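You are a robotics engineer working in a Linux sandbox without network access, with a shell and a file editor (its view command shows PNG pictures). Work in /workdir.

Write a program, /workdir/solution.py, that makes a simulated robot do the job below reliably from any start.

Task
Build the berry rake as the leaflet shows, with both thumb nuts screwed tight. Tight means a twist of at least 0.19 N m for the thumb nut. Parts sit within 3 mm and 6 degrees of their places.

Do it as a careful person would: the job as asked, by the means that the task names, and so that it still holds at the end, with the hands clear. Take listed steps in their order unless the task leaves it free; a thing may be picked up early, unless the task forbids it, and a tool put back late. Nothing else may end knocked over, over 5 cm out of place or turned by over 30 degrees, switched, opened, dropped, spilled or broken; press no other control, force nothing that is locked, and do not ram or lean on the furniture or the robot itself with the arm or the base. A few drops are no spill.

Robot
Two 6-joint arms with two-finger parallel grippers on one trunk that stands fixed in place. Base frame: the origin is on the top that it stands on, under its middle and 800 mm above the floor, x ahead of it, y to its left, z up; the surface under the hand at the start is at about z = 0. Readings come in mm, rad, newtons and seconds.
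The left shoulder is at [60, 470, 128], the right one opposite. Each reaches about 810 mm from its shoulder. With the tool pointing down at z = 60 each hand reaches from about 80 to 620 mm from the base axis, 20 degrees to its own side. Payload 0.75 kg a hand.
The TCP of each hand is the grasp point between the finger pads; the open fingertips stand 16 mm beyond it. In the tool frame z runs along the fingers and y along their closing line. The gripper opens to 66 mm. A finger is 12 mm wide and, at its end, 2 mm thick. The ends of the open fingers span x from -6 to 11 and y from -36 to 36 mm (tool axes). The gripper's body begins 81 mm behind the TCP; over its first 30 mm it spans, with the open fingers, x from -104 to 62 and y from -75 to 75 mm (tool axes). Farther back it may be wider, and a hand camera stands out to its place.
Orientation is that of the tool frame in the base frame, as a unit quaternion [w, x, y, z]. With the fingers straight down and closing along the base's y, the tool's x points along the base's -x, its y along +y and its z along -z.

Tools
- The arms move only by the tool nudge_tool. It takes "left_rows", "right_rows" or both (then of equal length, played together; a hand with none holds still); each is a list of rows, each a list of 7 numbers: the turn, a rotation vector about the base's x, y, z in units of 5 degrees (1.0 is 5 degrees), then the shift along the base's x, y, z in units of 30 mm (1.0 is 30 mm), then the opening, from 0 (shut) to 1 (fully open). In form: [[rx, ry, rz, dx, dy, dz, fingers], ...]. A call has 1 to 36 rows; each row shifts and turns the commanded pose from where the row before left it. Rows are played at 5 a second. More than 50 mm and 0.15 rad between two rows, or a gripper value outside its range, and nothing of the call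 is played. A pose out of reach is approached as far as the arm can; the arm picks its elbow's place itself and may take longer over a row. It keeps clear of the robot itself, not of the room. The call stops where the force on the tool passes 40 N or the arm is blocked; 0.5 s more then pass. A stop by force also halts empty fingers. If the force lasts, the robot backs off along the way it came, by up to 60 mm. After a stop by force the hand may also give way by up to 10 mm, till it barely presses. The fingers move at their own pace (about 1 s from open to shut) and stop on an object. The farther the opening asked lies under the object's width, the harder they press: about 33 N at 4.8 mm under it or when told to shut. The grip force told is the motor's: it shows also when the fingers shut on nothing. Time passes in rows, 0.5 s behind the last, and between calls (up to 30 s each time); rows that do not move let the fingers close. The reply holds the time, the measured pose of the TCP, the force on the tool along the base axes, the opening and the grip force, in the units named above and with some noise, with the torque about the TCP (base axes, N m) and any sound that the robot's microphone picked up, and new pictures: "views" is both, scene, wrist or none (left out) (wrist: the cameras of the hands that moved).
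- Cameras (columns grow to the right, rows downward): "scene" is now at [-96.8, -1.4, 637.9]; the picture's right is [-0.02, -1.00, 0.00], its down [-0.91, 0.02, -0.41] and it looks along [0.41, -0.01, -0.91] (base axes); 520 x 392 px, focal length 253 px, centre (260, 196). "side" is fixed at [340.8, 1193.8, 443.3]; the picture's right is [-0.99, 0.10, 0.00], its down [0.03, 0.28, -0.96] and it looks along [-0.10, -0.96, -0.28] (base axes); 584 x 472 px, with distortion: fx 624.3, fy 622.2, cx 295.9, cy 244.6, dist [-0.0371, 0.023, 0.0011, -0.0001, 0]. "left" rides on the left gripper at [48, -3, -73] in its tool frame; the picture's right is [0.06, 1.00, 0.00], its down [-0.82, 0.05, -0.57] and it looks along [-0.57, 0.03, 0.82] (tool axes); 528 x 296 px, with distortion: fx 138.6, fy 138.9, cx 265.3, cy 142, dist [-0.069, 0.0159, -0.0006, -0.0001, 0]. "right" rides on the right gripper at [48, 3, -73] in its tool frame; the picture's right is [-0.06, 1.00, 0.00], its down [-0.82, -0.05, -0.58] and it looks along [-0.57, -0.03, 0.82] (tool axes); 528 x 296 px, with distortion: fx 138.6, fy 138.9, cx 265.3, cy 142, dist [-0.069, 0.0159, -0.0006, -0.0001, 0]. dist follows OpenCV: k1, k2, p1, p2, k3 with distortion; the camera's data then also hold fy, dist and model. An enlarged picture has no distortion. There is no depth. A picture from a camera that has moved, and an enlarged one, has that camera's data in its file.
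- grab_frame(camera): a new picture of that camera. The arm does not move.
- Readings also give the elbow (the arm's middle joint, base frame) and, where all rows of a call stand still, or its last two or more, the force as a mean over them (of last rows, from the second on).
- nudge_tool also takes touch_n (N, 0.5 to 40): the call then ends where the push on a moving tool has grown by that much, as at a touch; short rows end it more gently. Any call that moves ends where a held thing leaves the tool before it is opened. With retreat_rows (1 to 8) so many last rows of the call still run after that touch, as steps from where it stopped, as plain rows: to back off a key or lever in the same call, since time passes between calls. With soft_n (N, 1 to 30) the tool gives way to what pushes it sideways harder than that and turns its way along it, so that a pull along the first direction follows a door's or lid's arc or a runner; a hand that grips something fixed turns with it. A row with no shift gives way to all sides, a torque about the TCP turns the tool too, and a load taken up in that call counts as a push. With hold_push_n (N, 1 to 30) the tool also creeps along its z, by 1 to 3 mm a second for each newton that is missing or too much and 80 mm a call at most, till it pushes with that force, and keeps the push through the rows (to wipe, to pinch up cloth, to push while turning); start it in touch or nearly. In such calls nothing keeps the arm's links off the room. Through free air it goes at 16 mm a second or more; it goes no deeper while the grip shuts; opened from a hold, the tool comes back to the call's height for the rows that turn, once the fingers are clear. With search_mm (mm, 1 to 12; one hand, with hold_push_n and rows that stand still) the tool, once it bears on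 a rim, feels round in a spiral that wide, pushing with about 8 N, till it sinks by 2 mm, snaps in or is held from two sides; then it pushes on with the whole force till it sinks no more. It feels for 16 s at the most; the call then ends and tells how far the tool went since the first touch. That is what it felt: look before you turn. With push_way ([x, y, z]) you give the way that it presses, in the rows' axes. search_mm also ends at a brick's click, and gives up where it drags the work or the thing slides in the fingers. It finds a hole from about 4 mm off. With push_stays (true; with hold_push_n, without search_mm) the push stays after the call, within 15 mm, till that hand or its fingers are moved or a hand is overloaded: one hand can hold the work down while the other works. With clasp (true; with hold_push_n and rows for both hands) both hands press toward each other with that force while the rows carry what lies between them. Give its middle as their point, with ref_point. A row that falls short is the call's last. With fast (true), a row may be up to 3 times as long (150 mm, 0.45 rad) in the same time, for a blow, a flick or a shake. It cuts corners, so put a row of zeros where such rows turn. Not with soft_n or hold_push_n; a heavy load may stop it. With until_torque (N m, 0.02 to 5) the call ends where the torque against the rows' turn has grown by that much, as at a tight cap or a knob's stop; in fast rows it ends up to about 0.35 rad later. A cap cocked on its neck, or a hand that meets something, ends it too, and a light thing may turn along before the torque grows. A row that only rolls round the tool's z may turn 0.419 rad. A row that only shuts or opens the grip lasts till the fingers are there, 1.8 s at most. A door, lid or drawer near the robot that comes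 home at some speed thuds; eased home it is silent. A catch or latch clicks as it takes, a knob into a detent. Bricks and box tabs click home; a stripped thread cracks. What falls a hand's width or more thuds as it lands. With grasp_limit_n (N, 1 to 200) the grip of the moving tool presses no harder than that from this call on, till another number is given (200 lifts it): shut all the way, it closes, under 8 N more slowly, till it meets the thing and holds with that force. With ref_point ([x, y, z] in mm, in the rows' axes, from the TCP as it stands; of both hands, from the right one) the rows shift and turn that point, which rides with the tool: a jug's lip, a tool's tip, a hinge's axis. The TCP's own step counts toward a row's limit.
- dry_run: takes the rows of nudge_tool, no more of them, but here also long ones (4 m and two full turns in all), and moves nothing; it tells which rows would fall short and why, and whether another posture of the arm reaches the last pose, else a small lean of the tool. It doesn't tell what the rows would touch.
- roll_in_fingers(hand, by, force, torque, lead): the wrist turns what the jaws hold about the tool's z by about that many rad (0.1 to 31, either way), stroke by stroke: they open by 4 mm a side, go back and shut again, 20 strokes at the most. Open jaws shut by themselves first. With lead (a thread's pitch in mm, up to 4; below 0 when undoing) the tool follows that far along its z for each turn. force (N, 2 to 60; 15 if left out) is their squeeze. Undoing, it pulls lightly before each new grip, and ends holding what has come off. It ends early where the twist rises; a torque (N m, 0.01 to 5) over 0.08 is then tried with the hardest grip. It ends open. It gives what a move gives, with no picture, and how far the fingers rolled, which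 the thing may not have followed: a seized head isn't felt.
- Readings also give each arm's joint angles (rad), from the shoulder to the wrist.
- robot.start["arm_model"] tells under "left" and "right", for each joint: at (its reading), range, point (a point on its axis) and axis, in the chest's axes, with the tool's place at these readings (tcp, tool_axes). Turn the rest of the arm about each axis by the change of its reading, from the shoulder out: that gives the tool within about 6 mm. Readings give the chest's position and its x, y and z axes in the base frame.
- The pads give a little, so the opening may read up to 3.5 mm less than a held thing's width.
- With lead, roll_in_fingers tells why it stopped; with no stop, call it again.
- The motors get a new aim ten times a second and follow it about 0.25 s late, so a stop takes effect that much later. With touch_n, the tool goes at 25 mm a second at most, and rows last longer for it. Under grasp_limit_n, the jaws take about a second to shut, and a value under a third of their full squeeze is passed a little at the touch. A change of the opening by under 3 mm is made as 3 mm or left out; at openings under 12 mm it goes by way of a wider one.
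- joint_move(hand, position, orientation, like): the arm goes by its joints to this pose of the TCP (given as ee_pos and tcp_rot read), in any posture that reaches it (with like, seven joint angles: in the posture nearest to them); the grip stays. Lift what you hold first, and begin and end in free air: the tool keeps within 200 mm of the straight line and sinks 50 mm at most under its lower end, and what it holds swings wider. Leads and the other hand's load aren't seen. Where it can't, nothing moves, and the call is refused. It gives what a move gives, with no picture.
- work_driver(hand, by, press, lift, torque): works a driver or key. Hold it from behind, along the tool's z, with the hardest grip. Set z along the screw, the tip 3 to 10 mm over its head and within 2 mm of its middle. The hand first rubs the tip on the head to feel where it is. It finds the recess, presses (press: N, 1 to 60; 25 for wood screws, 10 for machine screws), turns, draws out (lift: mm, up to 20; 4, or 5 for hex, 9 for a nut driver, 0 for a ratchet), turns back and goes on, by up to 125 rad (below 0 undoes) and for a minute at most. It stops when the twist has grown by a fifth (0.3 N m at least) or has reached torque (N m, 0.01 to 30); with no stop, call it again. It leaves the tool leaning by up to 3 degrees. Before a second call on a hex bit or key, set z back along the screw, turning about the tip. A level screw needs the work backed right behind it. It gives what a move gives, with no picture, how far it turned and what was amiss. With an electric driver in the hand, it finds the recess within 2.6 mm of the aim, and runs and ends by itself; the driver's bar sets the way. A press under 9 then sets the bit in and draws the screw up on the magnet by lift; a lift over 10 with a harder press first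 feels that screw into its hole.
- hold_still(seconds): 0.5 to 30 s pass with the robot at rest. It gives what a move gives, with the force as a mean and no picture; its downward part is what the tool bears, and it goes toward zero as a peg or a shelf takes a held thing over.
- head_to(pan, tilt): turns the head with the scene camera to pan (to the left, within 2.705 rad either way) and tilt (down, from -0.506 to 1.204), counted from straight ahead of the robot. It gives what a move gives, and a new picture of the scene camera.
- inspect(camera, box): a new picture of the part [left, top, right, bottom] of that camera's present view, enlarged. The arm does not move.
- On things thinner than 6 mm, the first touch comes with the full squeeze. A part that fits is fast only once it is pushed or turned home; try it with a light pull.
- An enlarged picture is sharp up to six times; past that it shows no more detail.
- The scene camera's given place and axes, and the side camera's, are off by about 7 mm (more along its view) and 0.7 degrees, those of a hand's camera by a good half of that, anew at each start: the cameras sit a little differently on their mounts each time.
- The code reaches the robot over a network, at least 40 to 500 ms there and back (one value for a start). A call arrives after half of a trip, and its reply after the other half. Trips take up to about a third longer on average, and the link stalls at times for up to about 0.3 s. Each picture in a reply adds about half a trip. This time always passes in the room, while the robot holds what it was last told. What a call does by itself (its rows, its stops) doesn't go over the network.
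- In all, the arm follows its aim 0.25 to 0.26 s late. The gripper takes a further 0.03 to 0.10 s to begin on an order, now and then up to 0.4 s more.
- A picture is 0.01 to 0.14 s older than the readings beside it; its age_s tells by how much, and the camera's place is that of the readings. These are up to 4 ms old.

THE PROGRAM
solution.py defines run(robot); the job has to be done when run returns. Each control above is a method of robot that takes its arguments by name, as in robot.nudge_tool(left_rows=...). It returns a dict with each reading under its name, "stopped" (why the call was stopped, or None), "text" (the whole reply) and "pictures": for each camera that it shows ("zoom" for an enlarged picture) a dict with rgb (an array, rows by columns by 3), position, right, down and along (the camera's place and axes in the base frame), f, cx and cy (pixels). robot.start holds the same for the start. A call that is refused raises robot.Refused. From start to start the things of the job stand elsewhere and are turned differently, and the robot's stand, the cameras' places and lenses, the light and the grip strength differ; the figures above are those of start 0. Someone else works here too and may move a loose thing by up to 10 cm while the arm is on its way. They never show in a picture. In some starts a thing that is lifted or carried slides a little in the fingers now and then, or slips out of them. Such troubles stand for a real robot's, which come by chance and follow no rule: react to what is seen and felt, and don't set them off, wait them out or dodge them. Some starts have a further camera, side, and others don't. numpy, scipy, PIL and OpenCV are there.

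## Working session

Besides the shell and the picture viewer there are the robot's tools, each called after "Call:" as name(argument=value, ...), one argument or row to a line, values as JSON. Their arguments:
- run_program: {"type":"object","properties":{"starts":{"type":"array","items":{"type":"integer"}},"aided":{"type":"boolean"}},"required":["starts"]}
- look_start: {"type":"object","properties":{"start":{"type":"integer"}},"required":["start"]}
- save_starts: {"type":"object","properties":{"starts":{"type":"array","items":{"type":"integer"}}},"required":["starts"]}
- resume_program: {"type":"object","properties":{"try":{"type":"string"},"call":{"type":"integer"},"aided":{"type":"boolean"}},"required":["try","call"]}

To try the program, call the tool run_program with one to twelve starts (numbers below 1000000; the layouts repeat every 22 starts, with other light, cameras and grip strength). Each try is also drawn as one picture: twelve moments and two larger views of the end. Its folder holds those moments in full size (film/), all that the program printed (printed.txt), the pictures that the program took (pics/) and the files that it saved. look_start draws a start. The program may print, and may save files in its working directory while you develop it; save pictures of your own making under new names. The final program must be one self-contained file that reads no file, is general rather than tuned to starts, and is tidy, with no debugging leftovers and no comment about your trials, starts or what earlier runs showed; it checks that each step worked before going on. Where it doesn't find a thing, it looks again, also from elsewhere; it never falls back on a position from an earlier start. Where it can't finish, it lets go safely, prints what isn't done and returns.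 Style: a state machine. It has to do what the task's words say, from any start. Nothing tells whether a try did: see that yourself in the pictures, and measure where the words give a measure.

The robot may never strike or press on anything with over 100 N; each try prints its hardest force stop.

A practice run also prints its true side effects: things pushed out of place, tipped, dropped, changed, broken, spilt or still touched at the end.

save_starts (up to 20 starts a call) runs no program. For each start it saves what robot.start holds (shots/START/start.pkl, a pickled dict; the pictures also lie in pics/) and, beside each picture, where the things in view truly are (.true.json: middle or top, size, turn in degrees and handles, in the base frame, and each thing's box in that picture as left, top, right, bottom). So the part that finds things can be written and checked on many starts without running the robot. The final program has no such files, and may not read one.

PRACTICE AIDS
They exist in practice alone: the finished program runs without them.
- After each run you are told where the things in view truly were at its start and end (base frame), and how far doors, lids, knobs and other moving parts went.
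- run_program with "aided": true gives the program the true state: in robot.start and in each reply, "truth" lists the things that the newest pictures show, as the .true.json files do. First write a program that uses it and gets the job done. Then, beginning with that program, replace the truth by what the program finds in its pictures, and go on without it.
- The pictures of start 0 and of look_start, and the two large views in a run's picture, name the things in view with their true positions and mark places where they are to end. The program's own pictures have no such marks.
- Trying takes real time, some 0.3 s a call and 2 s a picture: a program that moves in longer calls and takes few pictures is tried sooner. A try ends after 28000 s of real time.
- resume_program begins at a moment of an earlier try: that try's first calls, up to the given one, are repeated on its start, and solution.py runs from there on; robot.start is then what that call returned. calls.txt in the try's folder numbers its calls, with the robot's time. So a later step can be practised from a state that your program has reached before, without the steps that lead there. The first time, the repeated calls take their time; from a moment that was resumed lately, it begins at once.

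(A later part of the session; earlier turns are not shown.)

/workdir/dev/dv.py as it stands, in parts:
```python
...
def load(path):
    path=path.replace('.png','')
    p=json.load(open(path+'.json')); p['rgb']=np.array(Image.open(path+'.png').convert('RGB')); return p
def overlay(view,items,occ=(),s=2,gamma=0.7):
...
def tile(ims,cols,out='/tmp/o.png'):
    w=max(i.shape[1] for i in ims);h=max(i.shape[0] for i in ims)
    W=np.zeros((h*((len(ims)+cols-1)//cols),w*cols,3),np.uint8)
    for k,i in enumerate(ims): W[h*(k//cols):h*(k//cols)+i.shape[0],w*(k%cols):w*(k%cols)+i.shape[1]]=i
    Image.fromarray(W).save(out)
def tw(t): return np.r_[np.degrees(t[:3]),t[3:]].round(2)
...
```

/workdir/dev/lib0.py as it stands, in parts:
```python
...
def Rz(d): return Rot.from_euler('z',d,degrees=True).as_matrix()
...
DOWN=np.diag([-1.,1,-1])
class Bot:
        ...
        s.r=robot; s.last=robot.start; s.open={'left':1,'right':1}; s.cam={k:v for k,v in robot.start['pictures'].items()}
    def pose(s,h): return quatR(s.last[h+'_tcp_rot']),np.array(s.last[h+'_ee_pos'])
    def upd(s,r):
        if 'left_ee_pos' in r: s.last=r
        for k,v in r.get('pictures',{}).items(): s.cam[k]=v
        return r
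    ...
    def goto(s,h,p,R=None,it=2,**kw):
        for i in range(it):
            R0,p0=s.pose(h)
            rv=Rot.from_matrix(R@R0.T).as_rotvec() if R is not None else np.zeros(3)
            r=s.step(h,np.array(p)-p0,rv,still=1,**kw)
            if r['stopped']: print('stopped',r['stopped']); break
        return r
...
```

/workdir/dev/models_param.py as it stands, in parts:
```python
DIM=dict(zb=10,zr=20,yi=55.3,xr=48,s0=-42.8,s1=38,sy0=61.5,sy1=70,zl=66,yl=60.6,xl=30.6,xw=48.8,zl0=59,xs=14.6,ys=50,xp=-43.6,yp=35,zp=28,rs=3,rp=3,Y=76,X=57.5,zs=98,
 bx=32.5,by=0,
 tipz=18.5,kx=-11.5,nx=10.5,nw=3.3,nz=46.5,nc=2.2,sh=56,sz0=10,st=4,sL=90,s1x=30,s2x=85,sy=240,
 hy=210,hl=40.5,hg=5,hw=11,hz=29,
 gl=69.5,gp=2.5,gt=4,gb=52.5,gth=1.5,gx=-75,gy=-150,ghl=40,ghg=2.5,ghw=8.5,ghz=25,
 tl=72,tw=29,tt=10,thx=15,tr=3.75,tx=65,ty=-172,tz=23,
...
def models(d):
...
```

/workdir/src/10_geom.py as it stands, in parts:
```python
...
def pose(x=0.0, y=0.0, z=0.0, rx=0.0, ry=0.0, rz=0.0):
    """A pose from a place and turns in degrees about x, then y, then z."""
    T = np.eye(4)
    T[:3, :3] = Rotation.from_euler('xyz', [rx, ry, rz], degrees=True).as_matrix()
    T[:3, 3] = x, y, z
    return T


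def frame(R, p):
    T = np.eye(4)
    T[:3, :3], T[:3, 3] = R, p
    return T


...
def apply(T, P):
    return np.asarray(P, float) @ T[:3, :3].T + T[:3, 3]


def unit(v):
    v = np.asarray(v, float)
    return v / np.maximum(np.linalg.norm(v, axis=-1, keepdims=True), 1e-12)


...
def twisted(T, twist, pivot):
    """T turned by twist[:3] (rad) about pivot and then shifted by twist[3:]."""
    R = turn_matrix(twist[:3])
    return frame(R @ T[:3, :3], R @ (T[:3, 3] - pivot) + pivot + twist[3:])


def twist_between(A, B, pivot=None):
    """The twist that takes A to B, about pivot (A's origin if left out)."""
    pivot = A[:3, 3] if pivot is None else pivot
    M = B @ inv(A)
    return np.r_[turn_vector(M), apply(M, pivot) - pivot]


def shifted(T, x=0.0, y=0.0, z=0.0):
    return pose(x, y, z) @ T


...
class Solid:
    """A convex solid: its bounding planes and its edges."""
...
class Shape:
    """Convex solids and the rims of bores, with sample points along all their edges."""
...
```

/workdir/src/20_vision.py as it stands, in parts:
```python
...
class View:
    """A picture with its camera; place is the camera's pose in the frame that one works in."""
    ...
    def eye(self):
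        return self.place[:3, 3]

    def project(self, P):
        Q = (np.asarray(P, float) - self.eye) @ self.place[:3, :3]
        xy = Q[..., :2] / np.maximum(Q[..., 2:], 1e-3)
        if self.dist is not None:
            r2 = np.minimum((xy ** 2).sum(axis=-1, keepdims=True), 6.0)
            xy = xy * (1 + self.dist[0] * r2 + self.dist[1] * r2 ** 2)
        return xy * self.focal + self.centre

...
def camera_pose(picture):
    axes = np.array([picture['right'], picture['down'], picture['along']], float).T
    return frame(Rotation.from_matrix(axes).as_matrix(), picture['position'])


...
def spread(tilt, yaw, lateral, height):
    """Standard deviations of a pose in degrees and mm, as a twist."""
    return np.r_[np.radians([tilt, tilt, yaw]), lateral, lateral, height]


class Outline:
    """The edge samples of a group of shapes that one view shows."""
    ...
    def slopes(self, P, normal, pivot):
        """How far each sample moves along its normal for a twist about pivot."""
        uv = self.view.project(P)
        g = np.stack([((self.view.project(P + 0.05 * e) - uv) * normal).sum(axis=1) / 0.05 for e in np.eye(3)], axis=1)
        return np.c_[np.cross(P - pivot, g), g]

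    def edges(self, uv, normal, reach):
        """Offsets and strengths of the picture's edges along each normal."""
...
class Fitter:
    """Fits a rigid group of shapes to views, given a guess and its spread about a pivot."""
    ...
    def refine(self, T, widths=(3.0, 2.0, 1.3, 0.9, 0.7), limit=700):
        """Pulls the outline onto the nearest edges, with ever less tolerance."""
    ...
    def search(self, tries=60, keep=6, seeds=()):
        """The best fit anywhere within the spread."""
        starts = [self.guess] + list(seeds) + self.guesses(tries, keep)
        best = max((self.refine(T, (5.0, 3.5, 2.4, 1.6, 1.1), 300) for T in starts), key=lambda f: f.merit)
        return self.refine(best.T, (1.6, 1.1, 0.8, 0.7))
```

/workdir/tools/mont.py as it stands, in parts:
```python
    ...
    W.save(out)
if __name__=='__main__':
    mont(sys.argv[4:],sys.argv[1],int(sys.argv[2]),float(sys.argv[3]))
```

View /tmp/o.png

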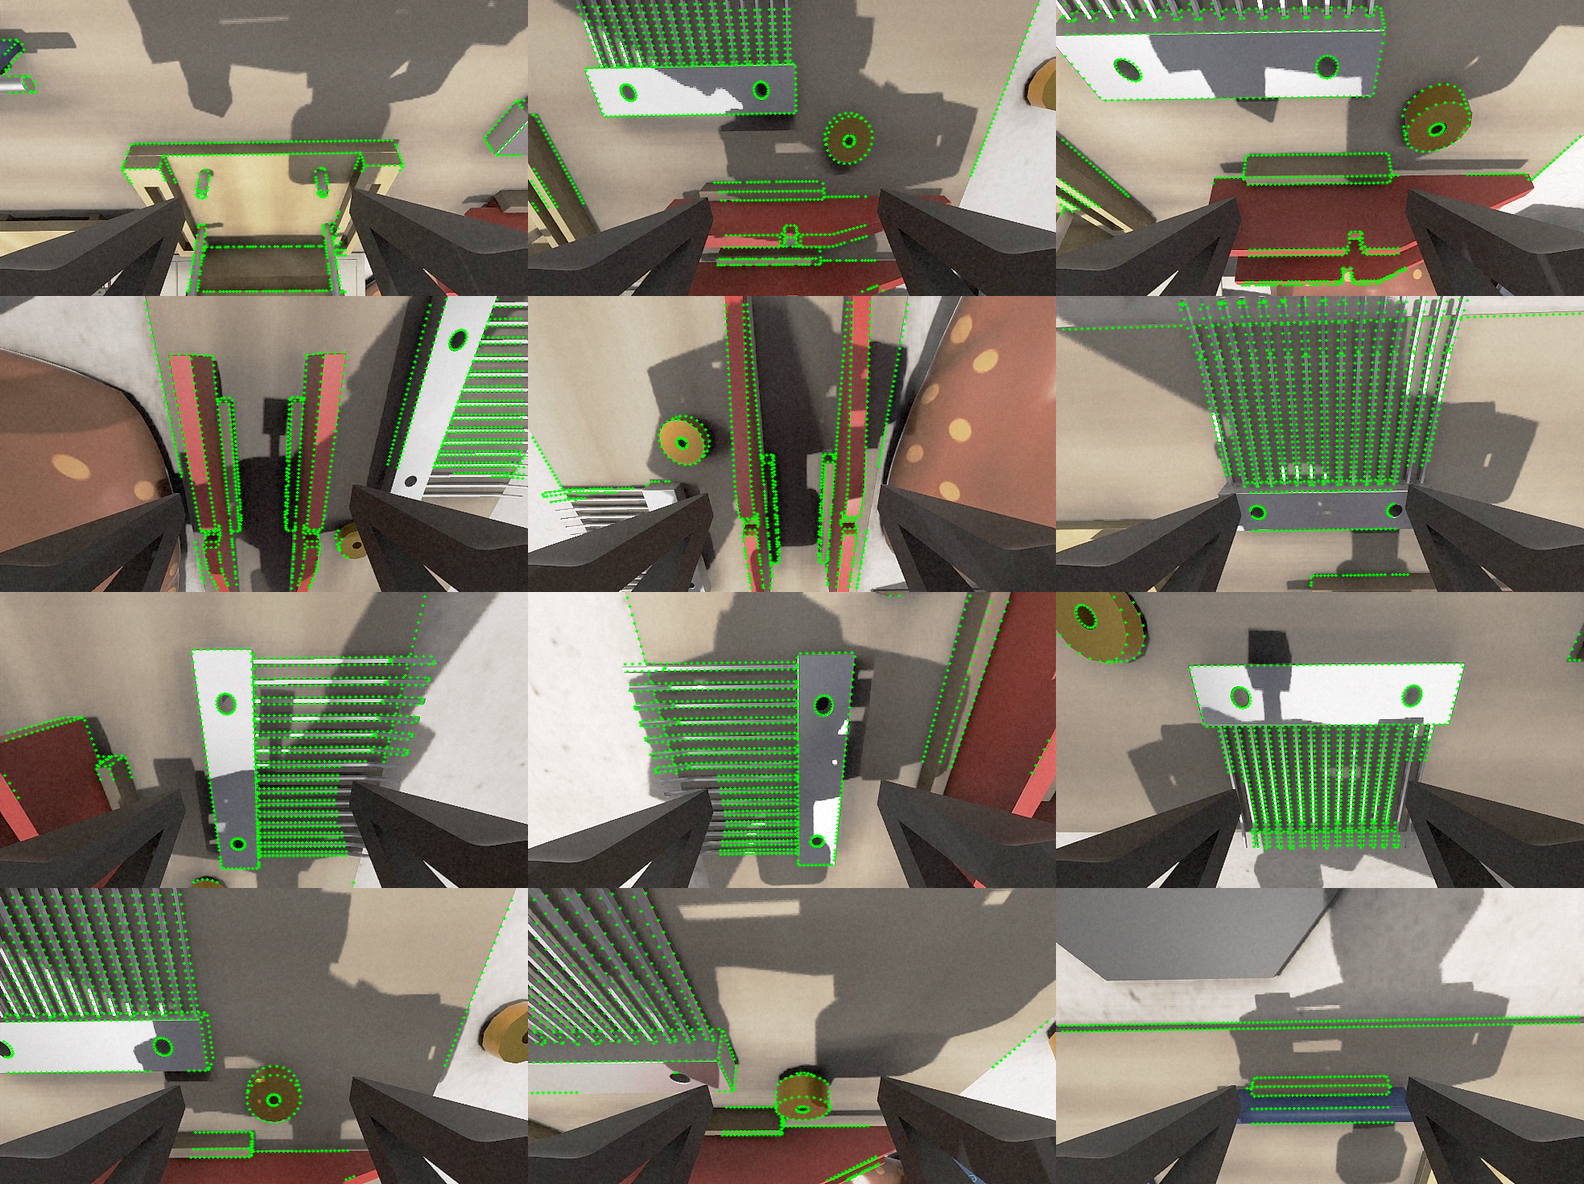

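```bash
cd /workdir; cat > dev/ba.py <<'E'
exec(open('/workdir/dev/dv.py').read()); exec(open('/workdir/dev/models_param.py').read())
from scipy.spatial import cKDTree
def bundle(data,D,build,fixed=(),its=6,pri=0.6):
    """data: list of [views, T, occ]; build(D)->group"""
    D=dict(D); keys=[k for k in D if k not in fixed]; D0=dict(D)
    for it in range(its):
        width=[2.0,1.4,1.0,0.8,0.8,0.7,0.7,0.7][it]
        H=build(D); pts=lambda H: np.vstack([apply(pl,sh.rows[:,:3]) for sh,pl in H])
        P0=pts(H); tree=cKDTree(P0); dP=[]
        for k in keys:
            d=dict(D); d[k]+=0.01; P1=pts(build(d)); dist,i=cKDTree(P1).query(P0); v=(P1[i]-P0)/0.01; v[dist>0.03]=0; dP.append(v)
        dP=np.array(dP)
        n=len(keys); N=n+6*len(data); A=np.zeros((N,N)); b=np.zeros(N); ms=[]
        for m,e in enumerate(data):
            vs,T,occ=e; piv=vs[0].eye
            f=Fitter(vs,H,T,spread(3,3,20,20),occ,pivot=piv).refine(T,(width,width),1500); T=e[1]=f.T; ms.append(f.match)
            for v in vs:
                o=Outline(v,H,T,occ,1500)
                if len(o.P)<4: continue
                P,uv,nor=o.at(T); off,st=o.edges(uv,nor,int(2.5*width+1.5)); J=o.slopes(P,nor,piv)
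                i=tree.query(o.P)[1]; Jd=np.einsum('kni,ni->nk',dP[:,i],J[:,3:]@T[:3,:3])
                pull=st*np.exp(-.5*(off/width)**2); sh=pull/(pull.sum(1,keepdims=True)+.25); w=sh.sum(1)
                JJ=np.c_[Jd,J]; ix=np.r_[np.arange(n),n+6*m+np.arange(6)]
                A[np.ix_(ix,ix)]+=0.3*(JJ.T*w)@JJ; b[ix]+=0.3*JJ.T@(sh*off).sum(1)
        A[np.arange(n),np.arange(n)]+=1/pri**2; b[:n]-=np.array([D[k]-D0[k] for k in keys])/pri**2
        A[np.arange(n,N),np.arange(n,N)]+=1e-3
        x=np.linalg.solve(A,b)*1.3
        for k,dx in zip(keys,x): D[k]+=dx
        for m,e in enumerate(data): e[1]=twisted(e[1],x[n+6*m:n+6*m+6],e[0][0].eye)
        print(it,np.mean(ms).round(3),np.abs(x[:n]).max().round(2),flush=True)
    sg=np.sqrt(np.diag(np.linalg.inv(A)))
    print('  '.join(f'{k}={D[k]:.2f}({s:.2f})' for k,s in zip(keys,sg)))
    return D
if __name__=='__main__':
    fing=Shape([Solid([(x,k*y,z) for x,y,z in [(-8,29,20),(13,29,20),(-8,40,20),(13,40,20),(-30,29,-60),(33,29,-60),(-30,70,-60),(33,70,-60)]],False) for k in(1,-1)])
    def toolof(r,h): 
        q=r[h+'_tcp_rot']; return frame(Rotation.from_quat(q[1:]+q[:1]).as_matrix(),r[h+'_ee_pos'])
    data=[[[View(p) for p in (pics[1:] if kind=='right' else pics)],T,[(fing,toolof(r,'right'))] if kind=='right' else []] for kind,r,pics,T in pickle.load(open('/tmp/fits5.pkl','rb'))]
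    D=dict(DIM,cx=-36.5,cy=180,crz=0,nx0=-11,ny0=263,sy2=240,boardx=112.5,boardy=350)
    def build(D):
        M,H=models(D); H[3]=(M['side'],pose(D['s2x'],D['sy2'],13,rz=-90))
        return H+[(M['comb'],pose(D['cx'],D['cy'],13,rz=D['crz'])),(M['nut'],pose(D['nx0'],D['ny0'],13))]
    D=bundle(data,D,build,fixed=('boardx','boardy','X'),its=8)
    pickle.dump((D,[e[1] for e in data]),open('/tmp/ba.pkl','wb'))
E
time python3 dev/ba.py
```

```text
0 0.689 1.69
1 0.688 0.45
2 0.659 0.27
3 0.634 0.11
4 0.637 0.09
5 0.616 0.13
6 0.616 0.06
7 0.615 0.03
zb=10.03(0.05)  zr=20.09(0.04)  yi=55.19(0.03)  xr=47.96(0.12)  s0=-43.15(0.08)  s1=37.82(0.12)  sy0=61.09(0.04)  sy1=70.01(0.04)  zl=65.70(0.07)  yl=60.37(0.06)  xl=30.58(0.05)  xw=49.17(0.10)  zl0=58.63(0.10)  xs=14.45(0.05)  ys=50.01(0.04)  xp=-43.59(0.06)  yp=35.00(0.05)  zp=28.34(0.12)  rs=3.01(0.02)  rp=3.04(0.03)  Y=75.88(0.04)  zs=98.30(0.13)  bx=32.59(0.04)  by=0.14(0.08)  tipz=20.05(0.13)  kx=-10.30(0.22)  nx=11.02(0.08)  nw=3.41(0.05)  nz=46.99(0.12)  nc=2.24(0.09)  sh=55.88(0.05)  sz0=10.56(0.07)  st=3.91(0.02)  sL=89.76(0.07)  s1x=29.96(0.05)  s2x=84.98(0.06)  sy=240.13(0.09)  hy=210.17(0.09)  hl=39.74(0.05)  hg=4.79(0.05)  hw=11.50(0.03)  hz=28.84(0.06)  gl=69.24(0.12)  gp=2.74(0.05)  gt=4.26(0.02)  gb=52.07(0.09)  gth=1.26(0.07)  gx=-74.84(0.05)  gy=-150.10(0.12)  ghl=39.86(0.08)  ghg=1.79(0.07)  ghw=8.65(0.03)  ghz=24.06(0.10)  tl=71.95(0.06)  tw=28.95(0.03)  tt=9.57(0.07)  thx=14.96(0.07)  tr=3.75(0.05)  tx=65.15(0.06)  ty=-172.05(0.08)  tz=23.32(0.08)  hpl=61.99(0.09)  hpw=12.83(0.03)  hpt=5.87(0.08)  hr=3.98(0.05)  hpr=7.82(0.08)  hgr=10.98(0.03)  hgz=47.09(0.08)  hgl=45.04(0.07)  hgc=3.00(0.06)  hx=48.24(0.08)  hyy=-300.17(0.07)  cl=52.55(0.04)  cw=10.78(0.02)  ch=14.05(0.04)  cr=3.72(0.03)  tr0=1.02(0.01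)  tz0=4.07(0.04)  tk=-66.35(0.26)  te=-80.72(0.07)  tz1=10.32(0.10)  tsp=6.95(0.01)  nr=12.83(0.04)  nh=16.27(0.07)  ncz=5.22(0.12)  ncr=6.66(0.19)  nhr=3.23(0.04)  cx=-36.03(0.04)  cy=180.16(0.08)  crz=-0.07(0.03)  nx0=-11.05(0.06)  ny0=262.97(0.08)  sy2=240.11(0.11)
real	2m23.078s
user	2m34.569s
sys	0m0.685s
```

```bash
cd /workdir; cat > /tmp/t3.py <<'E'
exec(open('/workdir/dev/dv.py').read())
from scipy.optimize import least_squares
am,log=pickle.load(open('/workdir/runs/005_start1/log.pkl','rb'))
D,Ts=pickle.load(open('/tmp/ba.pkl','rb'))
m=am['right']; J=[0,1,3,4,5,6]
print({k:m[k] for k in('at','point','axis','tcp')})
def toolof(r,h): 
    q=r[h+'_tcp_rot']; return frame(Rotation.from_quat(q[1:]+q[:1]).as_matrix(),r[h+'_ee_pos'])
ch=pose(0,0.2,127.8)
def fk(q):
    T=np.eye(4); ax=[];pt=[]
    for k,j in enumerate(J):
        a=unit(m['axis'][j]);p=np.array(m['point'][j]); ax.append(T[:3,:3]@a); pt.append(apply(ch@T,p))
        T=T@twisted(np.eye(4),np.r_[a*(q[k]-m['at'][j]),0,0,0],p)
    return ch@T@frame(Rotation.from_matrix(np.array(m['tool_axes']).T).as_matrix(),m['tcp']),np.array(ax),np.array(pt)
data=[]
for (kind,r,pics),W in zip(log,Ts):
    if kind!='right': continue
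    q=np.array(r['right_joint angles'])[J]; tool=toolof(r,'right'); F,ax,pt=fk(q)
    cam=camera_pose(pics[0])
    if len(data)%4==0: print(tw(twist_between(F,tool)), (inv(tool)@cam)[:3,3], r['chest position'])
    data.append((q,tool,cam,inv(W)@cam,ax,pt))
def model(x,q,tool,cam,ax,pt,sag):
    tcp=tool[:3,3]; Jm=np.r_[ax.T,np.cross(ax,tcp-pt).T]
    dq=x[:6].copy()
    if sag:
        # gravity torque from point masses
        ms=[(pt[2],1.0),(pt[4],0.8),((pt[5]+tcp)/2,0.6)]
        for k in range(6):
            tq=sum(w*np.cross(p-pt[k],[0,0,-1])@ax[k] for i,(p,w) in enumerate(ms) if (k<2 or (k<3 and i>0) or i>1))
            dq[k]+=x[15+k]*tq/1000
    Tt=twisted(tool,Jm@dq,tcp)
    C=Tt@inv(tool)@cam; C=C@twisted(np.eye(4),x[6:12],np.zeros(3))
    return inv(pose(298+x[12],-255+x[13],x[14]))@C
for sag in (0,1):
    def res(x):
        o=[]
        for q,tool,cam,true,ax,pt in data:
            C=model(x,q,tool,cam,ax,pt,sag); t=twist_between(C,true,apply(true,[0,0,90])); o.append(np.r_[np.degrees(t[:3])*2,t[3:]])
        return np.r_[np.ravel(o),x[12:15]/1,x[15:]*10,x[:6]*5,x[6:9]*60,x[9:12]/8]
    s=least_squares(res,np.zeros(21),loss='soft_l1'); x=s.x
    print(np.degrees(x[:6]),tw(x[6:12]),x[12:15],np.degrees(x[15:])); r=s.fun[:len(data)*6].reshape(-1,6)/[2,2,2,1,1,1]; print(r.std(0))
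print(r)
E
python3 /tmp/t3.py
```

```text
{'at': [0.52814, -0.20246, 0.0, 1.39015, -0.0007, 1.97309, 0.52726], 'point': [[60.0, -470.0, -48.0], [60.0, -470.0, 0.0], [60.0, -470.0, 0.0], [58.3, -471.0, 305.9], [218.5, -377.5, 380.7], [298.6, -330.8, 418.1], [296.9, -331.9, 313.3]], 'axis': [[0.0, 0.0, 1.0], [-0.5039, 0.8637, 0.0], [0.0, 0.0, 0.0], [-0.5039, 0.8637, 0.0], [0.8011, 0.4674, 0.3739], [-0.5037, 0.8639, -0.0006], [-0.0162, -0.0102, -0.9998]], 'tcp': [295.4, -332.8, 218.4]}
[ 0.08  0.01 -0.1   0.36 -0.1   0.94] [ 46.99   3.11 -72.23] [-0.2, -0.0, 127.9]
[-0.05  0.05 -0.03  0.11 -0.26  0.37] [ 47.     3.42 -72.53] [-0.2, -0.0, 127.9]
[ 0.02 -0.02  0.12 -0.27 -0.19 -0.13] [ 47.     3.01 -72.65] [-0.2, -0.0, 127.9]
[ 0.   -0.03  0.01 -0.42 -0.07 -0.11] [ 47.02   3.28 -72.46] [-0.2, -0.0, 127.9]
[-0.03 -0.01 -0.07  0.33 -0.29  0.24] [ 47.16   3.27 -72.61] [-0.2, -0.0, 127.9]
[-0.02  0.1   0.17  0.11  0.14 -0.04] [ 47.23   3.08 -72.11] [-0.2, -0.0, 127.9]
[-0.01  0.    0.15 -0.03 -0.32  0.26] [ 47.22   3.16 -72.59] [-0.2, -0.0, 127.9]
[ 0.02  0.17 -0.53 -0.07  0.01 -2.61] [-0.17 -0.24 -0.16  0.18 -0.46 -2.68] [ 2.19 -0.46 -0.1 ] [0. 0. 0. 0. 0. 0.]
[0.26 0.33 0.1  0.41 0.37 0.4 ]
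[ 0.    0.39 -0.6  -0.05 -0.03 -2.63] [-0.18 -0.24 -0.16  0.2  -0.32 -2.88] [ 2.37 -0.41 -0.31] [-0.   -0.2   0.15 -0.36 -0.07  0.  ]
[0.26 0.32 0.1  0.41 0.35 0.35]
[[ 0.01  0.08 -0.05 -0.2   0.13 -0.  ]
 [-0.04  0.06 -0.03  0.06 -0.11 -0.08]
 [ 0.    0.02 -0.04  0.17 -0.08  0.06]
 [ 0.12  0.19 -0.06 -0.08 -0.24  0.1 ]
 [ 0.12  0.09 -0.01 -0.12  0.02  0.23]
 [ 0.13  0.45  0.03  0.15  0.09  0.46]
 [ 0.06  0.03 -0.03  0.17 -0.09  0.08]
 [ 0.04  0.08 -0.04 -0.09  0.28  0.32]
 [-0.12 -0.01 -0.01 -0.13  0.27 -0.21]
 [-0.04  0.23 -0.02  0.48  0.08  0.07]
 [-0.77 -0.16 -0.03 -0.13  1.09  0.03]
 [ 0.02 -0.59 -0.2  -0.18  0.41 -0.94]
 [ 0.73 -0.39  0.27 -0.32 -0.88 -0.2 ]
 [-0.22  0.32  0.04  0.31  0.36  0.33]
 [ 0.5  -0.15  0.26 -0.2  -0.47  0.28]
 [ 0.32  0.02  0.16  0.37 -0.43 -0.09]
 [ 0.11 -1.18 -0.02 -1.79 -0.02  0.43]
 [ 0.15  0.21 -0.09  0.12 -0.1   0.2 ]
 [ 0.    0.35 -0.06  0.17 -0.04  0.44]
 [-0.23  0.36  0.19  0.43  0.45  0.51]
 [-0.02  0.02  0.01 -0.08  0.01 -0.08]
 [-0.18 -0.21 -0.04 -0.41  0.1  -0.01]
 [ 0.03 -0.03 -0.04 -0.19 -0.06 -0.41]
 [-0.14  0.01  0.02 -0.09 -0.23 -0.36]
 [-0.1  -0.07  0.08 -0.07 -0.06 -0.66]
 [-0.07 -0.04  0.05 -0.12  0.05 -0.53]]
```

```bash
cd /workdir
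cat > dev/e4.py <<'E'
import pickle
J=[0,1,3,4,5,6]
def jac(m,q):
    T=np.eye(4); ax=[];pt=[]
    for k,j in enumerate(J):
        a=np.array(m['axis'][j]);p=np.array(m['point'][j]); ax.append(T[:3,:3]@a); pt.append(T[:3,:3]@p+T[:3,3])
        M=np.eye(4);M[:3,:3]=Rot.from_rotvec(a*(q[k]-m['at'][j])).as_matrix();M[:3,3]=p-M[:3,:3]@p
        T=T@M
    tcp=T[:3,:3]@m['tcp']+T[:3,3]; ax=np.array(ax)
    return np.r_[ax.T,np.cross(ax,tcp-np.array(pt)).T]
def run(robot):
    b=Bot(robot); am=robot.start['arm_model']; log=[]
    for pr,pl in (([250,-130,170],[250,130,170]),([230,-380,170],[230,330,170])):
        b.goto('left',pl,DOWN,it=2); b.goto('right',pr,DOWN,it=2)
        Jm={h:jac(am[h],np.array(b.last[h+'_joint angles'])[J]) for h in am}
        st=np.radians([.1,.1,.1,.2,.2,.2]); c=np.zeros(6); L=[]
        for sg in [1]*14+[-1]*22+[1]*22+[-3]*6+[3]*6:
            rows={}
            for h in am:
                t=Jm[h]@(sg*st); rows[h+'_rows']=[list(np.degrees(t[:3])/5)+list(t[3:]/30)+[1]]
            r=b.upd(robot.nudge_tool(**rows)); c=c+sg*st
            L.append((c,dict(r,text=None)))
        log.append((Jm,L))
    pickle.dump(log,open('log.pkl','wb'))
E
cat dev/lib0.py dev/e4.py > solution.py
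```

```text
(no output)
```

Call:
run_program(
  starts=[2,4],
)

```text
start 2: the program ran to its end; ended at 125 s after 148 calls; force stops 0; side effects: none; picture: runs/006_start2/film.png
truly, at the start (base frame, mm): steel comb middle [263.0, 45.0, 20.0], turned -90.0 degrees; red side middle [383.0, 135.0, 41.0], turned -90.0 degrees; red side middle [328.0, 135.0, 41.0], turned -90.0 degrees; blue gate middle [223.0, -255.0, 30.0], turned -90.0 degrees; top board middle [363.0, -277.0, 28.0], turned -90.0 degrees; rake handle middle [346.0, -405.0, 42.0], turned 0.0 degrees; thumb nut middle [169.0, 158.0, 8.0], turned -155.0 degrees; thumb nut middle [318.0, 278.0, 8.0], turned -63.0 degrees; rake body middle [330.0, -105.0, 62.0], turned -90.0 degrees; rake parts board middle [298.0, -105.0, 15.0], turned -90.0 degrees; berry rake leaflet middle [525.0, -205.0, 133.0], turned -90.0 degrees; pouch top middle [519.0, 293.0, 127.0]; mycorrhizae pouch middle [459.0, 328.0, 54.0], turned -121.0 degrees; worm castings sack middle [643.0, 179.0, 106.0], turned -125.0 degrees; small spray bottle middle [270.0, -535.0, 112.0], turned 110.0 degrees; sack top middle [704.0, 155.0, 332.0]
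truly, at the end (base frame, mm): steel comb middle [263.0, 45.0, 20.0], turned -90.0 degrees; red side middle [383.0, 135.0, 41.0], turned -90.0 degrees; red side middle [328.0, 135.0, 41.0], turned -90.0 degrees; blue gate middle [223.0, -255.0, 30.0], turned -90.0 degrees; top board middle [363.0, -277.0, 28.0], turned -90.0 degrees; rake handle middle [346.0, -405.0, 42.0], turned 0.0 degrees; thumb nut middle [169.0, 158.0, 8.0], turned -155.0 degrees; thumb nut middle [318.0, 278.0, 8.0], turned -63.0 degrees; small spray bottle middle [270.0, -535.0, 112.0], turned 110.0 degrees; potting scoop middle [218.0, 455.0, 21.0], turned -94.0 degrees; ball of twine middle [335.0, 480.0, 35.0], turned -90.0 degrees; mycorrhizae pouch middle [459.0, 328.0, 54.0], turned -121.0 degrees; pouch top middle [519.0, 293.0, 127.0]; plant label middle [328.0, 585.0, 1.0], turned -90.0 degrees; rake parts board middle [298.0, -105.0, 15.0], turned -90.0 degrees; rake body middle [330.0, -105.0, 62.0], turned -90.0 degrees

start 4: the program ran to its end; ended at 160 s after 148 calls; force stops 0; side effects: none; picture: runs/006_start4/film.png
truly, at the start (base frame, mm): steel comb middle [263.0, 95.0, 20.0], turned -90.0 degrees; red side middle [383.0, 185.0, 41.0], turned -90.0 degrees; red side middle [328.0, 185.0, 41.0], turned -90.0 degrees; blue gate middle [223.0, -205.0, 30.0], turned -90.0 degrees; top board middle [363.0, -227.0, 28.0], turned -90.0 degrees; rake handle middle [346.0, -355.0, 42.0], turned 0.0 degrees; thumb nut middle [160.0, 129.0, 8.0], turned 149.0 degrees; thumb nut middle [278.0, 242.0, 21.0], turned -70.0 degrees; rake body middle [330.0, -55.0, 62.0], turned -90.0 degrees; rake parts board middle [298.0, -55.0, 15.0], turned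 -90.0 degrees; berry rake leaflet middle [525.0, -155.0, 133.0], turned -90.0 degrees; pouch top middle [519.0, 343.0, 127.0]; mycorrhizae pouch middle [459.0, 378.0, 54.0], turned -121.0 degrees; worm castings sack middle [643.0, 229.0, 106.0], turned -125.0 degrees; potting scoop middle [231.0, 488.0, 21.0], turned -85.0 degrees; sack top middle [704.0, 205.0, 332.0]
truly, at the end (base frame, mm): steel comb middle [263.0, 95.0, 20.0], turned -90.0 degrees; red side middle [383.0, 185.0, 41.0], turned -90.0 degrees; red side middle [328.0, 185.0, 41.0], turned -90.0 degrees; blue gate middle [223.0, -205.0, 30.0], turned -90.0 degrees; top board middle [363.0, -227.0, 28.0], turned -90.0 degrees; rake handle middle [346.0, -355.0, 42.0], turned 0.0 degrees; thumb nut middle [160.0, 129.0, 8.0], turned 149.0 degrees; thumb nut middle [278.0, 242.0, 21.0], turned -70.0 degrees; small spray bottle middle [270.0, -485.0, 112.0], turned 110.0 degrees; small spray bottle trigger middle [280.0, -514.0, 180.0], turned to -0.0 degrees (shut 0.0, open 20.0); potting scoop middle [231.0, 488.0, 21.0], turned -85.0 degrees; ball of twine middle [335.0, 530.0, 35.0], turned -90.0 degrees; mycorrhizae pouch middle [459.0, 378.0, 54.0], turned -121.0 degrees; pouch top middle [519.0, 343.0, 127.0]; rake parts board middle [298.0, -55.0, 15.0], turned -90.0 degrees; plant label middle [328.0, 635.0, 1.0], turned -90.0 degrees
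truly, parts that move: small spray bottle trigger turns from 0 (shut) to 20 (open) degrees: -0 at the start, -0 to -0 on the way, -0 at the end
```

```bash
cd /workdir; python3 -c "import matplotlib; print(matplotlib.__version__)"; pip list 2>/dev/null | head -30; cat > /tmp/t4.py <<'E'
exec(open('/workdir/dev/dv.py').read())
J=[0,1,3,4,5,6]
im=np.full((4*230,6*260,3),255,np.uint8); row=0
for s in (2,4):
    log=pickle.load(open(f'/workdir/runs/006_start{s}/log.pkl','rb'))
    for h in ('right','left'):
        for n,(Jm,L) in enumerate(log):
            C=np.degrees([c for c,r in L]); Q=np.degrees([np.array(r[h+'_joint angles'])[J] for c,r in L]); Q-=Q[0]
            e=C-Q
            up=e[48:58].mean(0); dn=e[26:36].mean(0)
            print(s,h,n,'width',(up-dn),'sd',e[48:58].std(0), 'big',e[-3:].mean(0)-e[-9:-6].mean(0))
            if n==0:
              for j in range(6):
                sc=60 if j<3 else 30
                pts=np.c_[j*260+130+C[:,j]*sc,row*230+130-Q[:,j]*sc].astype(np.int32)
                cv2.polylines(im,[pts[:58]],False,(0,0,255),1);cv2.polylines(im,[pts[57:]],False,(255,0,0),1)
                for p in pts: cv2.circle(im,tuple(map(int,p)),2,(0,0,0),-1)
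        row+=1
Image.fromarray(im).save('/tmp/o.png')
E
python3 /tmp/t4.py
```

```text
2 right 0 width [0.53 1.12 0.61 0.23 0.2  0.69] sd [0.09 0.08 0.1  0.11 0.16 0.15] big [0.65 1.24 0.82 0.15 0.51 0.59]
2 right 1 width [0.5  0.35 0.94 0.24 0.08 0.59] sd [0.07 0.06 0.06 0.16 0.11 0.12] big [0.53 0.36 0.99 0.28 0.11 0.68]
2 left 0 width [0.5  1.24 0.28 0.3  0.42 0.48] sd [0.06 0.1  0.15 0.1  0.16 0.18] big [0.49 1.14 0.63 0.3  0.51 0.41]
2 left 1 width [0.53 0.65 0.63 0.25 0.43 0.59] sd [0.1  0.06 0.06 0.17 0.09 0.15] big [0.61 0.76 0.7  0.2  0.53 0.51]
4 right 0 width [0.8  1.25 0.64 0.17 0.47 0.58] sd [0.08 0.1  0.11 0.15 0.19 0.13] big [0.74 1.18 0.82 0.26 0.6  0.57]
4 right 1 width [0.64 0.45 1.05 0.3  0.21 0.65] sd [0.12 0.08 0.05 0.11 0.1  0.13] big [0.36 0.42 1.1  0.43 0.39 0.15]
4 left 0 width [0.73 1.13 0.57 0.16 0.37 0.71] sd [0.04 0.09 0.09 0.12 0.16 0.17] big [0.68 1.14 0.65 0.22 0.64 0.62]
4 left 1 width [0.52 0.57 0.74 0.35 0.27 0.41] sd [0.13 0.1  0.1  0.1  0.18 0.21] big [0.74 0.65 0.74 0.15 0.47 0.81]Traceback (most recent call last):
  File "<string>", line 1, in <module>
    import matplotlib; print(matplotlib.__version__)
    ^^^^^^^^^^^^^^^^^
ModuleNotFoundError: No module named 'matplotlib'
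```

View /tmp/o.png

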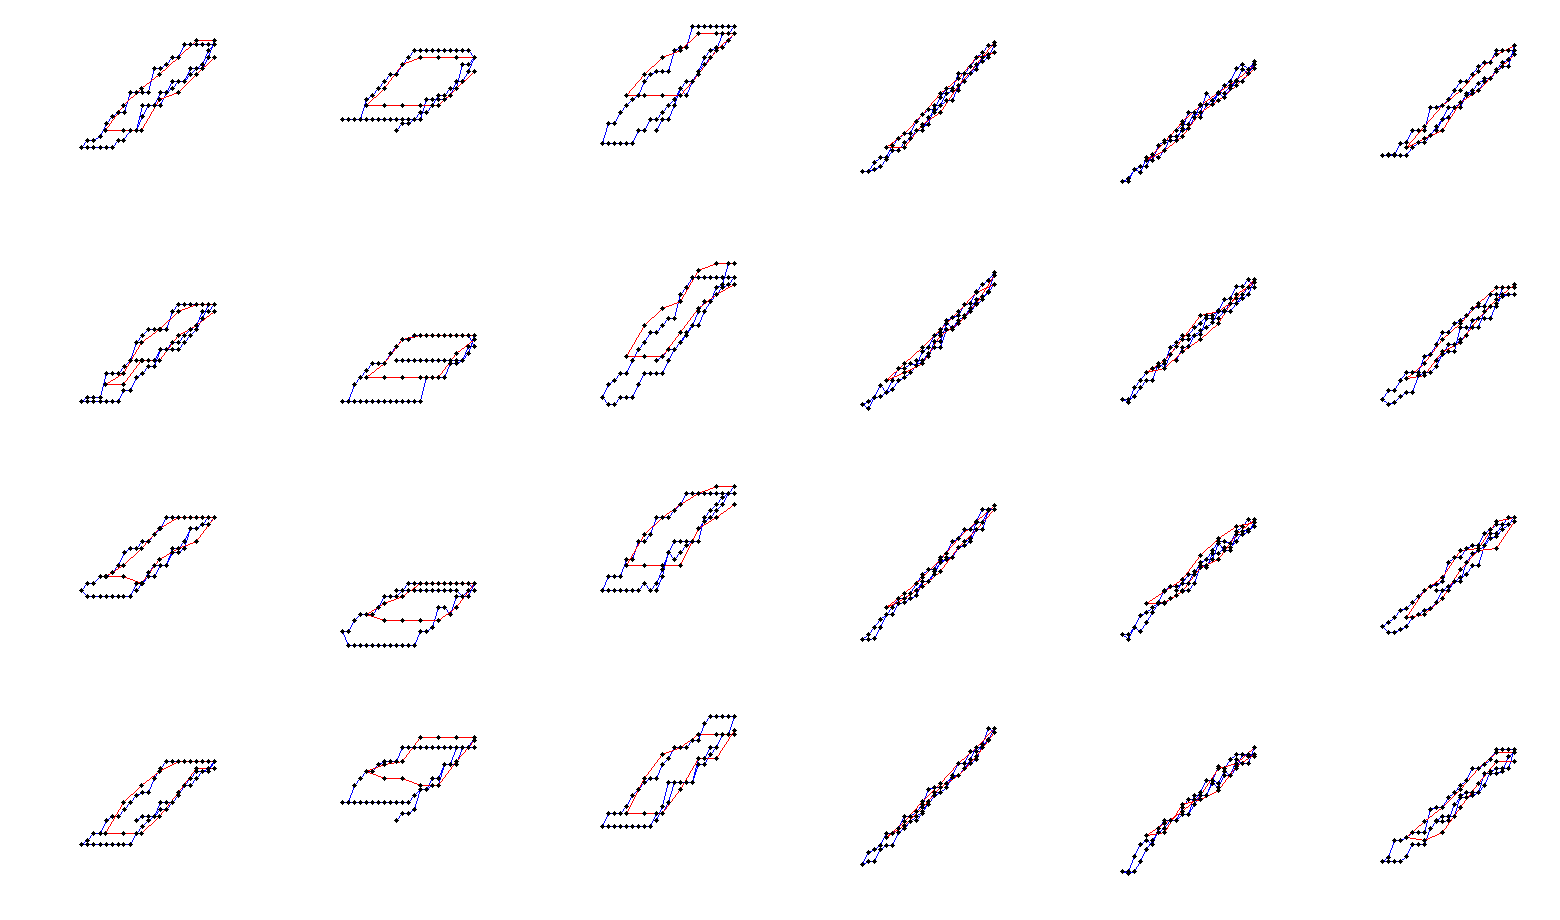

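```bash
cd /workdir
cat > /tmp/t5.py <<'E'
exec(open('/workdir/dev/dv.py').read())
log=pickle.load(open('/workdir/runs/004_start0/log.pkl','rb'))
ims=[]
for e in (log[0],log[2]):
    for p in (e[3],e[2]):
        im=(255*(p['rgb']/255)**0.5).astype(np.uint8); ims.append(cv2.resize(im,None,fx=1.8,fy=1.8,interpolation=cv2.INTER_CUBIC))
tile(ims,2)
E
python3 /tmp/t5.py
```

```text
(no output)
```

View /tmp/o.png

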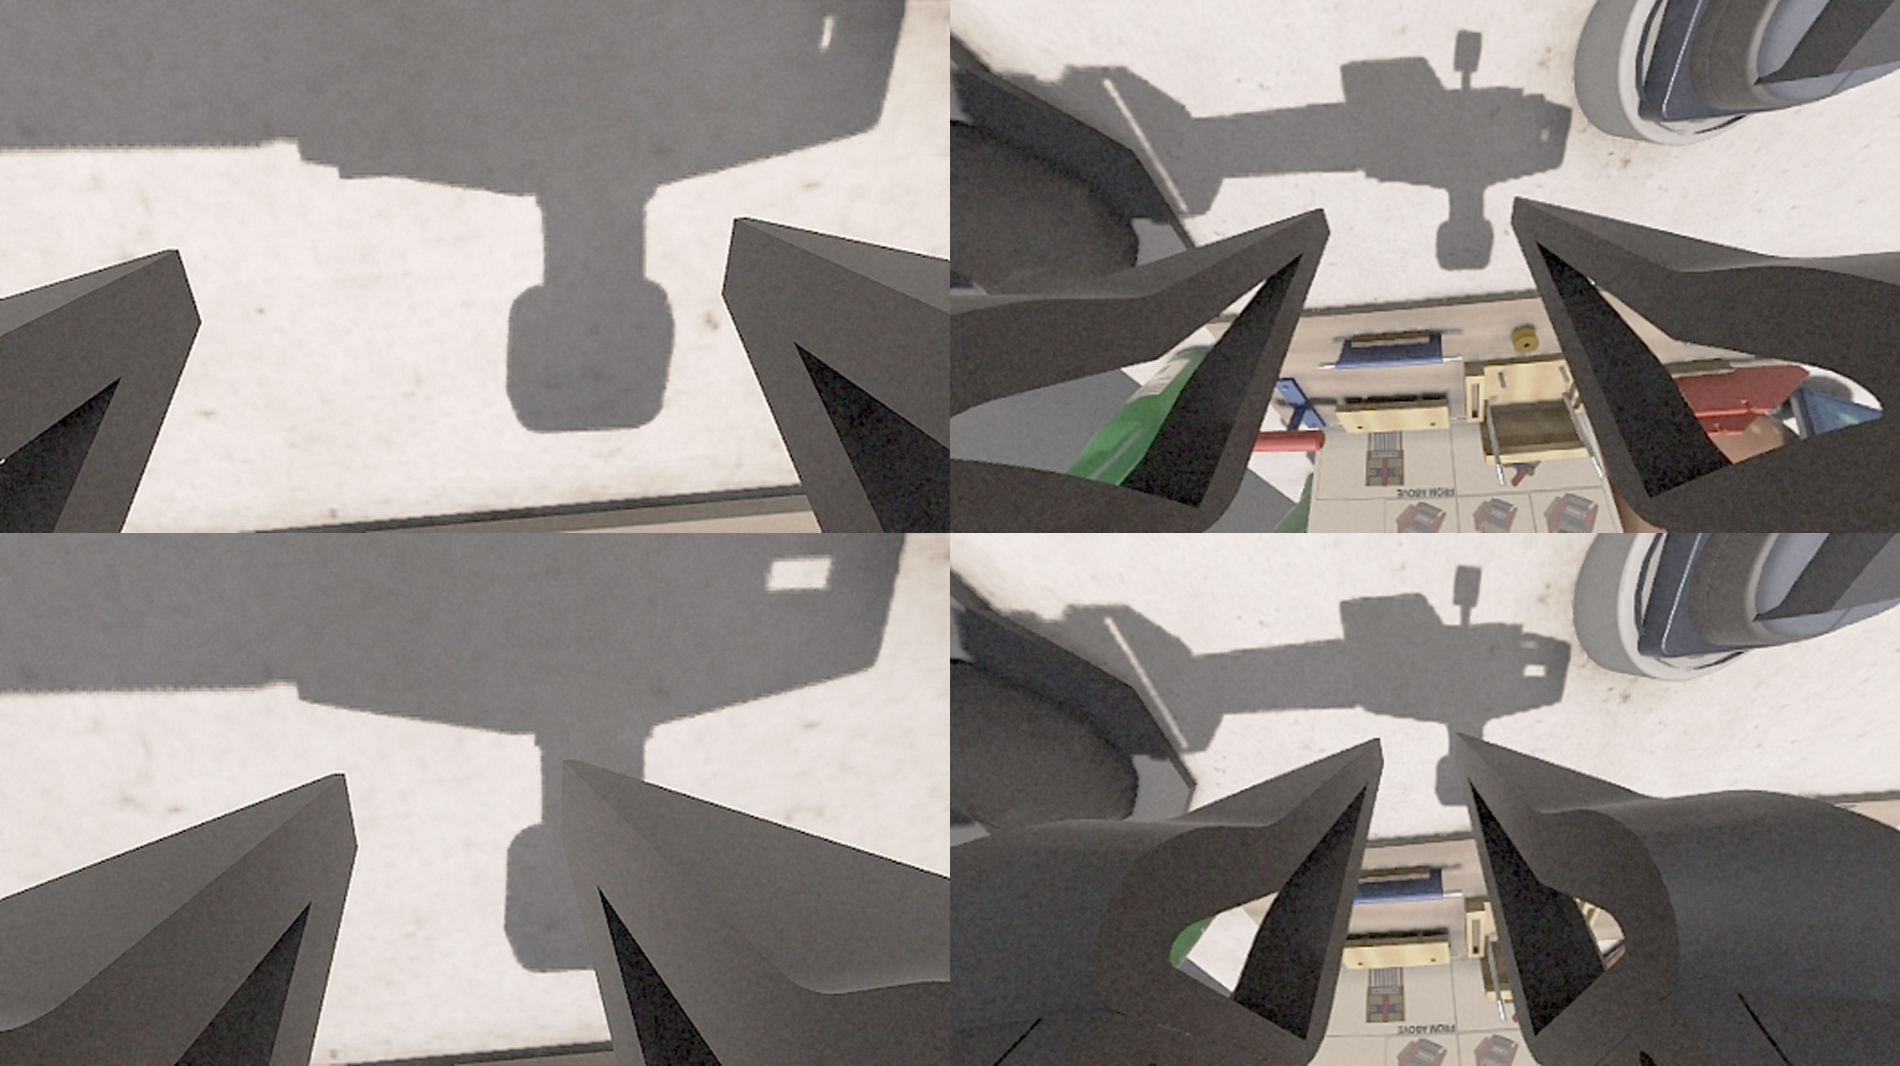

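```bash
cd /workdir; cat > /tmp/t6.py <<'E'
exec(open('/workdir/dev/dv.py').read())
from scipy.optimize import least_squares
log=pickle.load(open('/workdir/runs/004_start0/log.pkl','rb'))
def toolof(r,h): 
    q=r[h+'_tcp_rot']; return frame(Rotation.from_quat(q[1:]+q[:1]).as_matrix(),r[h+'_ee_pos'])
V=[]
for e in (log[0],log[2]):
    t=toolof(e[1],'right'); V.append((e[1]['right_opening'],View(e[3],inv(t)@camera_pose(e[3])),View(e[2],inv(t)@camera_pose(e[2]))))
print(V[0][1].place)
def tri(obs):
    def res(x):
        o=[]
        for vi,zi,k,uv in obs:
            op,vz,vw=V[vi]; v=(vz,vw)[zi]
            o+=list(v.project(np.array([x[0],k*(op/2+x[1])+x[3],x[2]]))-(np.array(uv)-[950*zi,533*vi])/1.8+0.22)
        return o
    s=least_squares(res,[0,0,10,0]); return s.x,np.std(s.fun).round(2)
print('near',tri([(0,0,-1,(178,250)),(0,0,1,(735,219)),(1,0,-1,(344,774)),(1,0,1,(563,761))]))
print('far',tri([(0,0,-1,(201,322)),(0,0,1,(722,293)),(1,0,-1,(357,847)),(1,0,1,(562,835))]))
print('apex',tri([(0,0,-1,(121,376)),(0,0,1,(795,343)),(1,0,-1,(310,902)),(1,0,1,(598,886))]))
print('winfar',tri([(0,1,-1,(1198,507)),(0,1,1,(1651,497)),(1,1,-1,(1306,1041)),(1,1,1,(1535,1037))]))
print('kink',tri([(0,1,-1,(1143,297)),(0,1,1,(1677,270)),(1,1,-1,(1272,825)),(1,1,1,(1548,812))]))
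print('outer near',tri([(0,0,-1,(169,250)),(0,0,1,(746,217)),(1,0,-1,(335,774)),(1,0,1,(573,759))]))
E
python3 /tmp/t6.py
```

```text
[[ -0.06  -0.82  -0.57  47.06]
 [  1.    -0.05  -0.03   3.27]
 [ -0.    -0.57   0.82 -71.96]
 [  0.     0.     0.     1.  ]]
near (array([13.31,  0.04,  7.87, -2.15]), np.float64(0.36))
far (array([ 3.34,  0.06,  8.1 , -2.25]), np.float64(0.52))
apex (array([ 6.78,  2.05, -9.49, -2.14]), np.float64(0.82))
winfar (array([-12.52,   7.36, -63.77,  -1.99]), np.float64(1.15))
kink (array([ 23.51,   7.12, -45.89,  -1.75]), np.float64(1.87))
outer near (array([13.49,  1.14,  7.72, -2.06]), np.float64(0.38))
```

```bash
cd /workdir; cat > /tmp/t7.py <<'E'
__name__='x'
exec(open('/workdir/dev/ba.py').read())
log=pickle.load(open('/workdir/runs/004_start0/log.pkl','rb'))
def toolof(r,h): 
    q=r[h+'_tcp_rot']; return frame(Rotation.from_quat(q[1:]+q[:1]).as_matrix(),r[h+'_ee_pos'])
def finger(D,k):
    g=type('o',(),D)
    return Shape([Solid([(x,k*y,16) for x in(-2.5,7.5) for y in(g.y0,g.y0+g.t0)]+[(x,k*y,-34) for x in(-2.5-g.b,7.5+g.a) for y in(g.yi,g.yo)])])
D=dict(a=9.5,b=14,yi=5.5,yo=15,t0=1.1,y0=0)
from scipy.optimize import least_squares
t=toolof(log[0][1],'right'); cam=shifted(inv(t)@camera_pose(log[0][3]),-5.8,2.2,8)
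def group(D,o): return [(finger(D,k),pose(y=k*o/2)) for k in(1,-1)]
# silhouette points picked along the outline
obs=[(0,'outer',-1,(0,298)),(0,'outer',1,(949,260)),(2,'outer',-1,(0,899)),(2,'outer',1,(949,878)),(0,'far',-1,(122,532)),(0,'far',1,(832,532)),(2,'far',-1,(310,1065)),(2,'far',1,(615,1065)),
     (0,'near',-1,(0,360)),(0,'near',1,(949,313)),(2,'near',-1,(100,975)),(2,'near',1,(760,945))]
def res(x):
    d=dict(D,a=x[0],b=x[1],yi=x[2],yo=x[3]); o=[]
    for i,kind,k,uv in obs:
        v=View(log[i][3],cam); op=log[i][1]['right_opening']/2
        A,B={'outer':((7.5,1.1,16),(7.5+x[0],x[3],-34)),'near':((7.5,0,16),(7.5+x[0],x[2],-34)),'far':((-2.5,0,16),(-2.5-x[1],x[2],-34))}[kind]
        a,b=[v.project(np.array([p[0],k*(op+p[1]),p[2]])) for p in(A,B)]; u=unit(b-a); p=(np.array(uv)-[0,533*(i==2)])/1.8-.22-a
        o.append(u[0]*p[1]-u[1]*p[0])
    return o
s=least_squares(res,[9.5,14,5.5,15]); print(s.x,s.fun); D.update(a=s.x[0],b=s.x[1],yi=s.x[2],yo=s.x[3])
ims=[]
for i in (0,2,3):
    o=log[i][1]['right_opening']
    up=[(Shape([Solid([(x,k*y,-34) for x in(-18,20) for y in(4,19)]+[(x,k*y,-52) for x in(-25,30) for y in(6,26)]+[(x,k*y,-75) for x in(-28,32) for y in(6,30)])]),pose(y=k*o/2)) for k in(1,-1)]
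    vz,vw=View(log[i][3],cam),View(log[i][2],cam)
    f=Fitter([vz],group(D,o),np.eye(4),spread(.5,.5,3,3),up).search(); print(f.match,tw(twist_between(np.eye(4),f.T)),tw(f.sigma))
    ims+=[overlay(vz,[(group(D,o),f.T),(up,f.T)],s=1.5,gamma=.5),overlay(vw,[(group(D,o),f.T),(up,f.T)],s=1.5,gamma=.5)]
tile(ims,2)
E
python3 /tmp/t7.py
```

```text
[ 8.06 22.03  7.33 30.17] [ 3.18 -1.2   1.04  1.77  0.63 -4.07 -3.18  5.47 -8.42 -4.5  -1.92 -3.19]
0.7316036563549501 [-0.06 -0.18  0.05  0.26 -0.17  0.4 ] [0.37 0.33 0.22 0.09 0.17 0.29]
0.525032443388951 [ 0.02  0.26  0.21 -0.18  0.02  1.03] [0.22 0.21 0.21 0.24 0.09 0.72]
0.4723947013054027 [-0.46  0.73 -0.22 -0.7  -0.29  1.94] [0.21 0.22 0.23 0.73 0.12 1.86]
```

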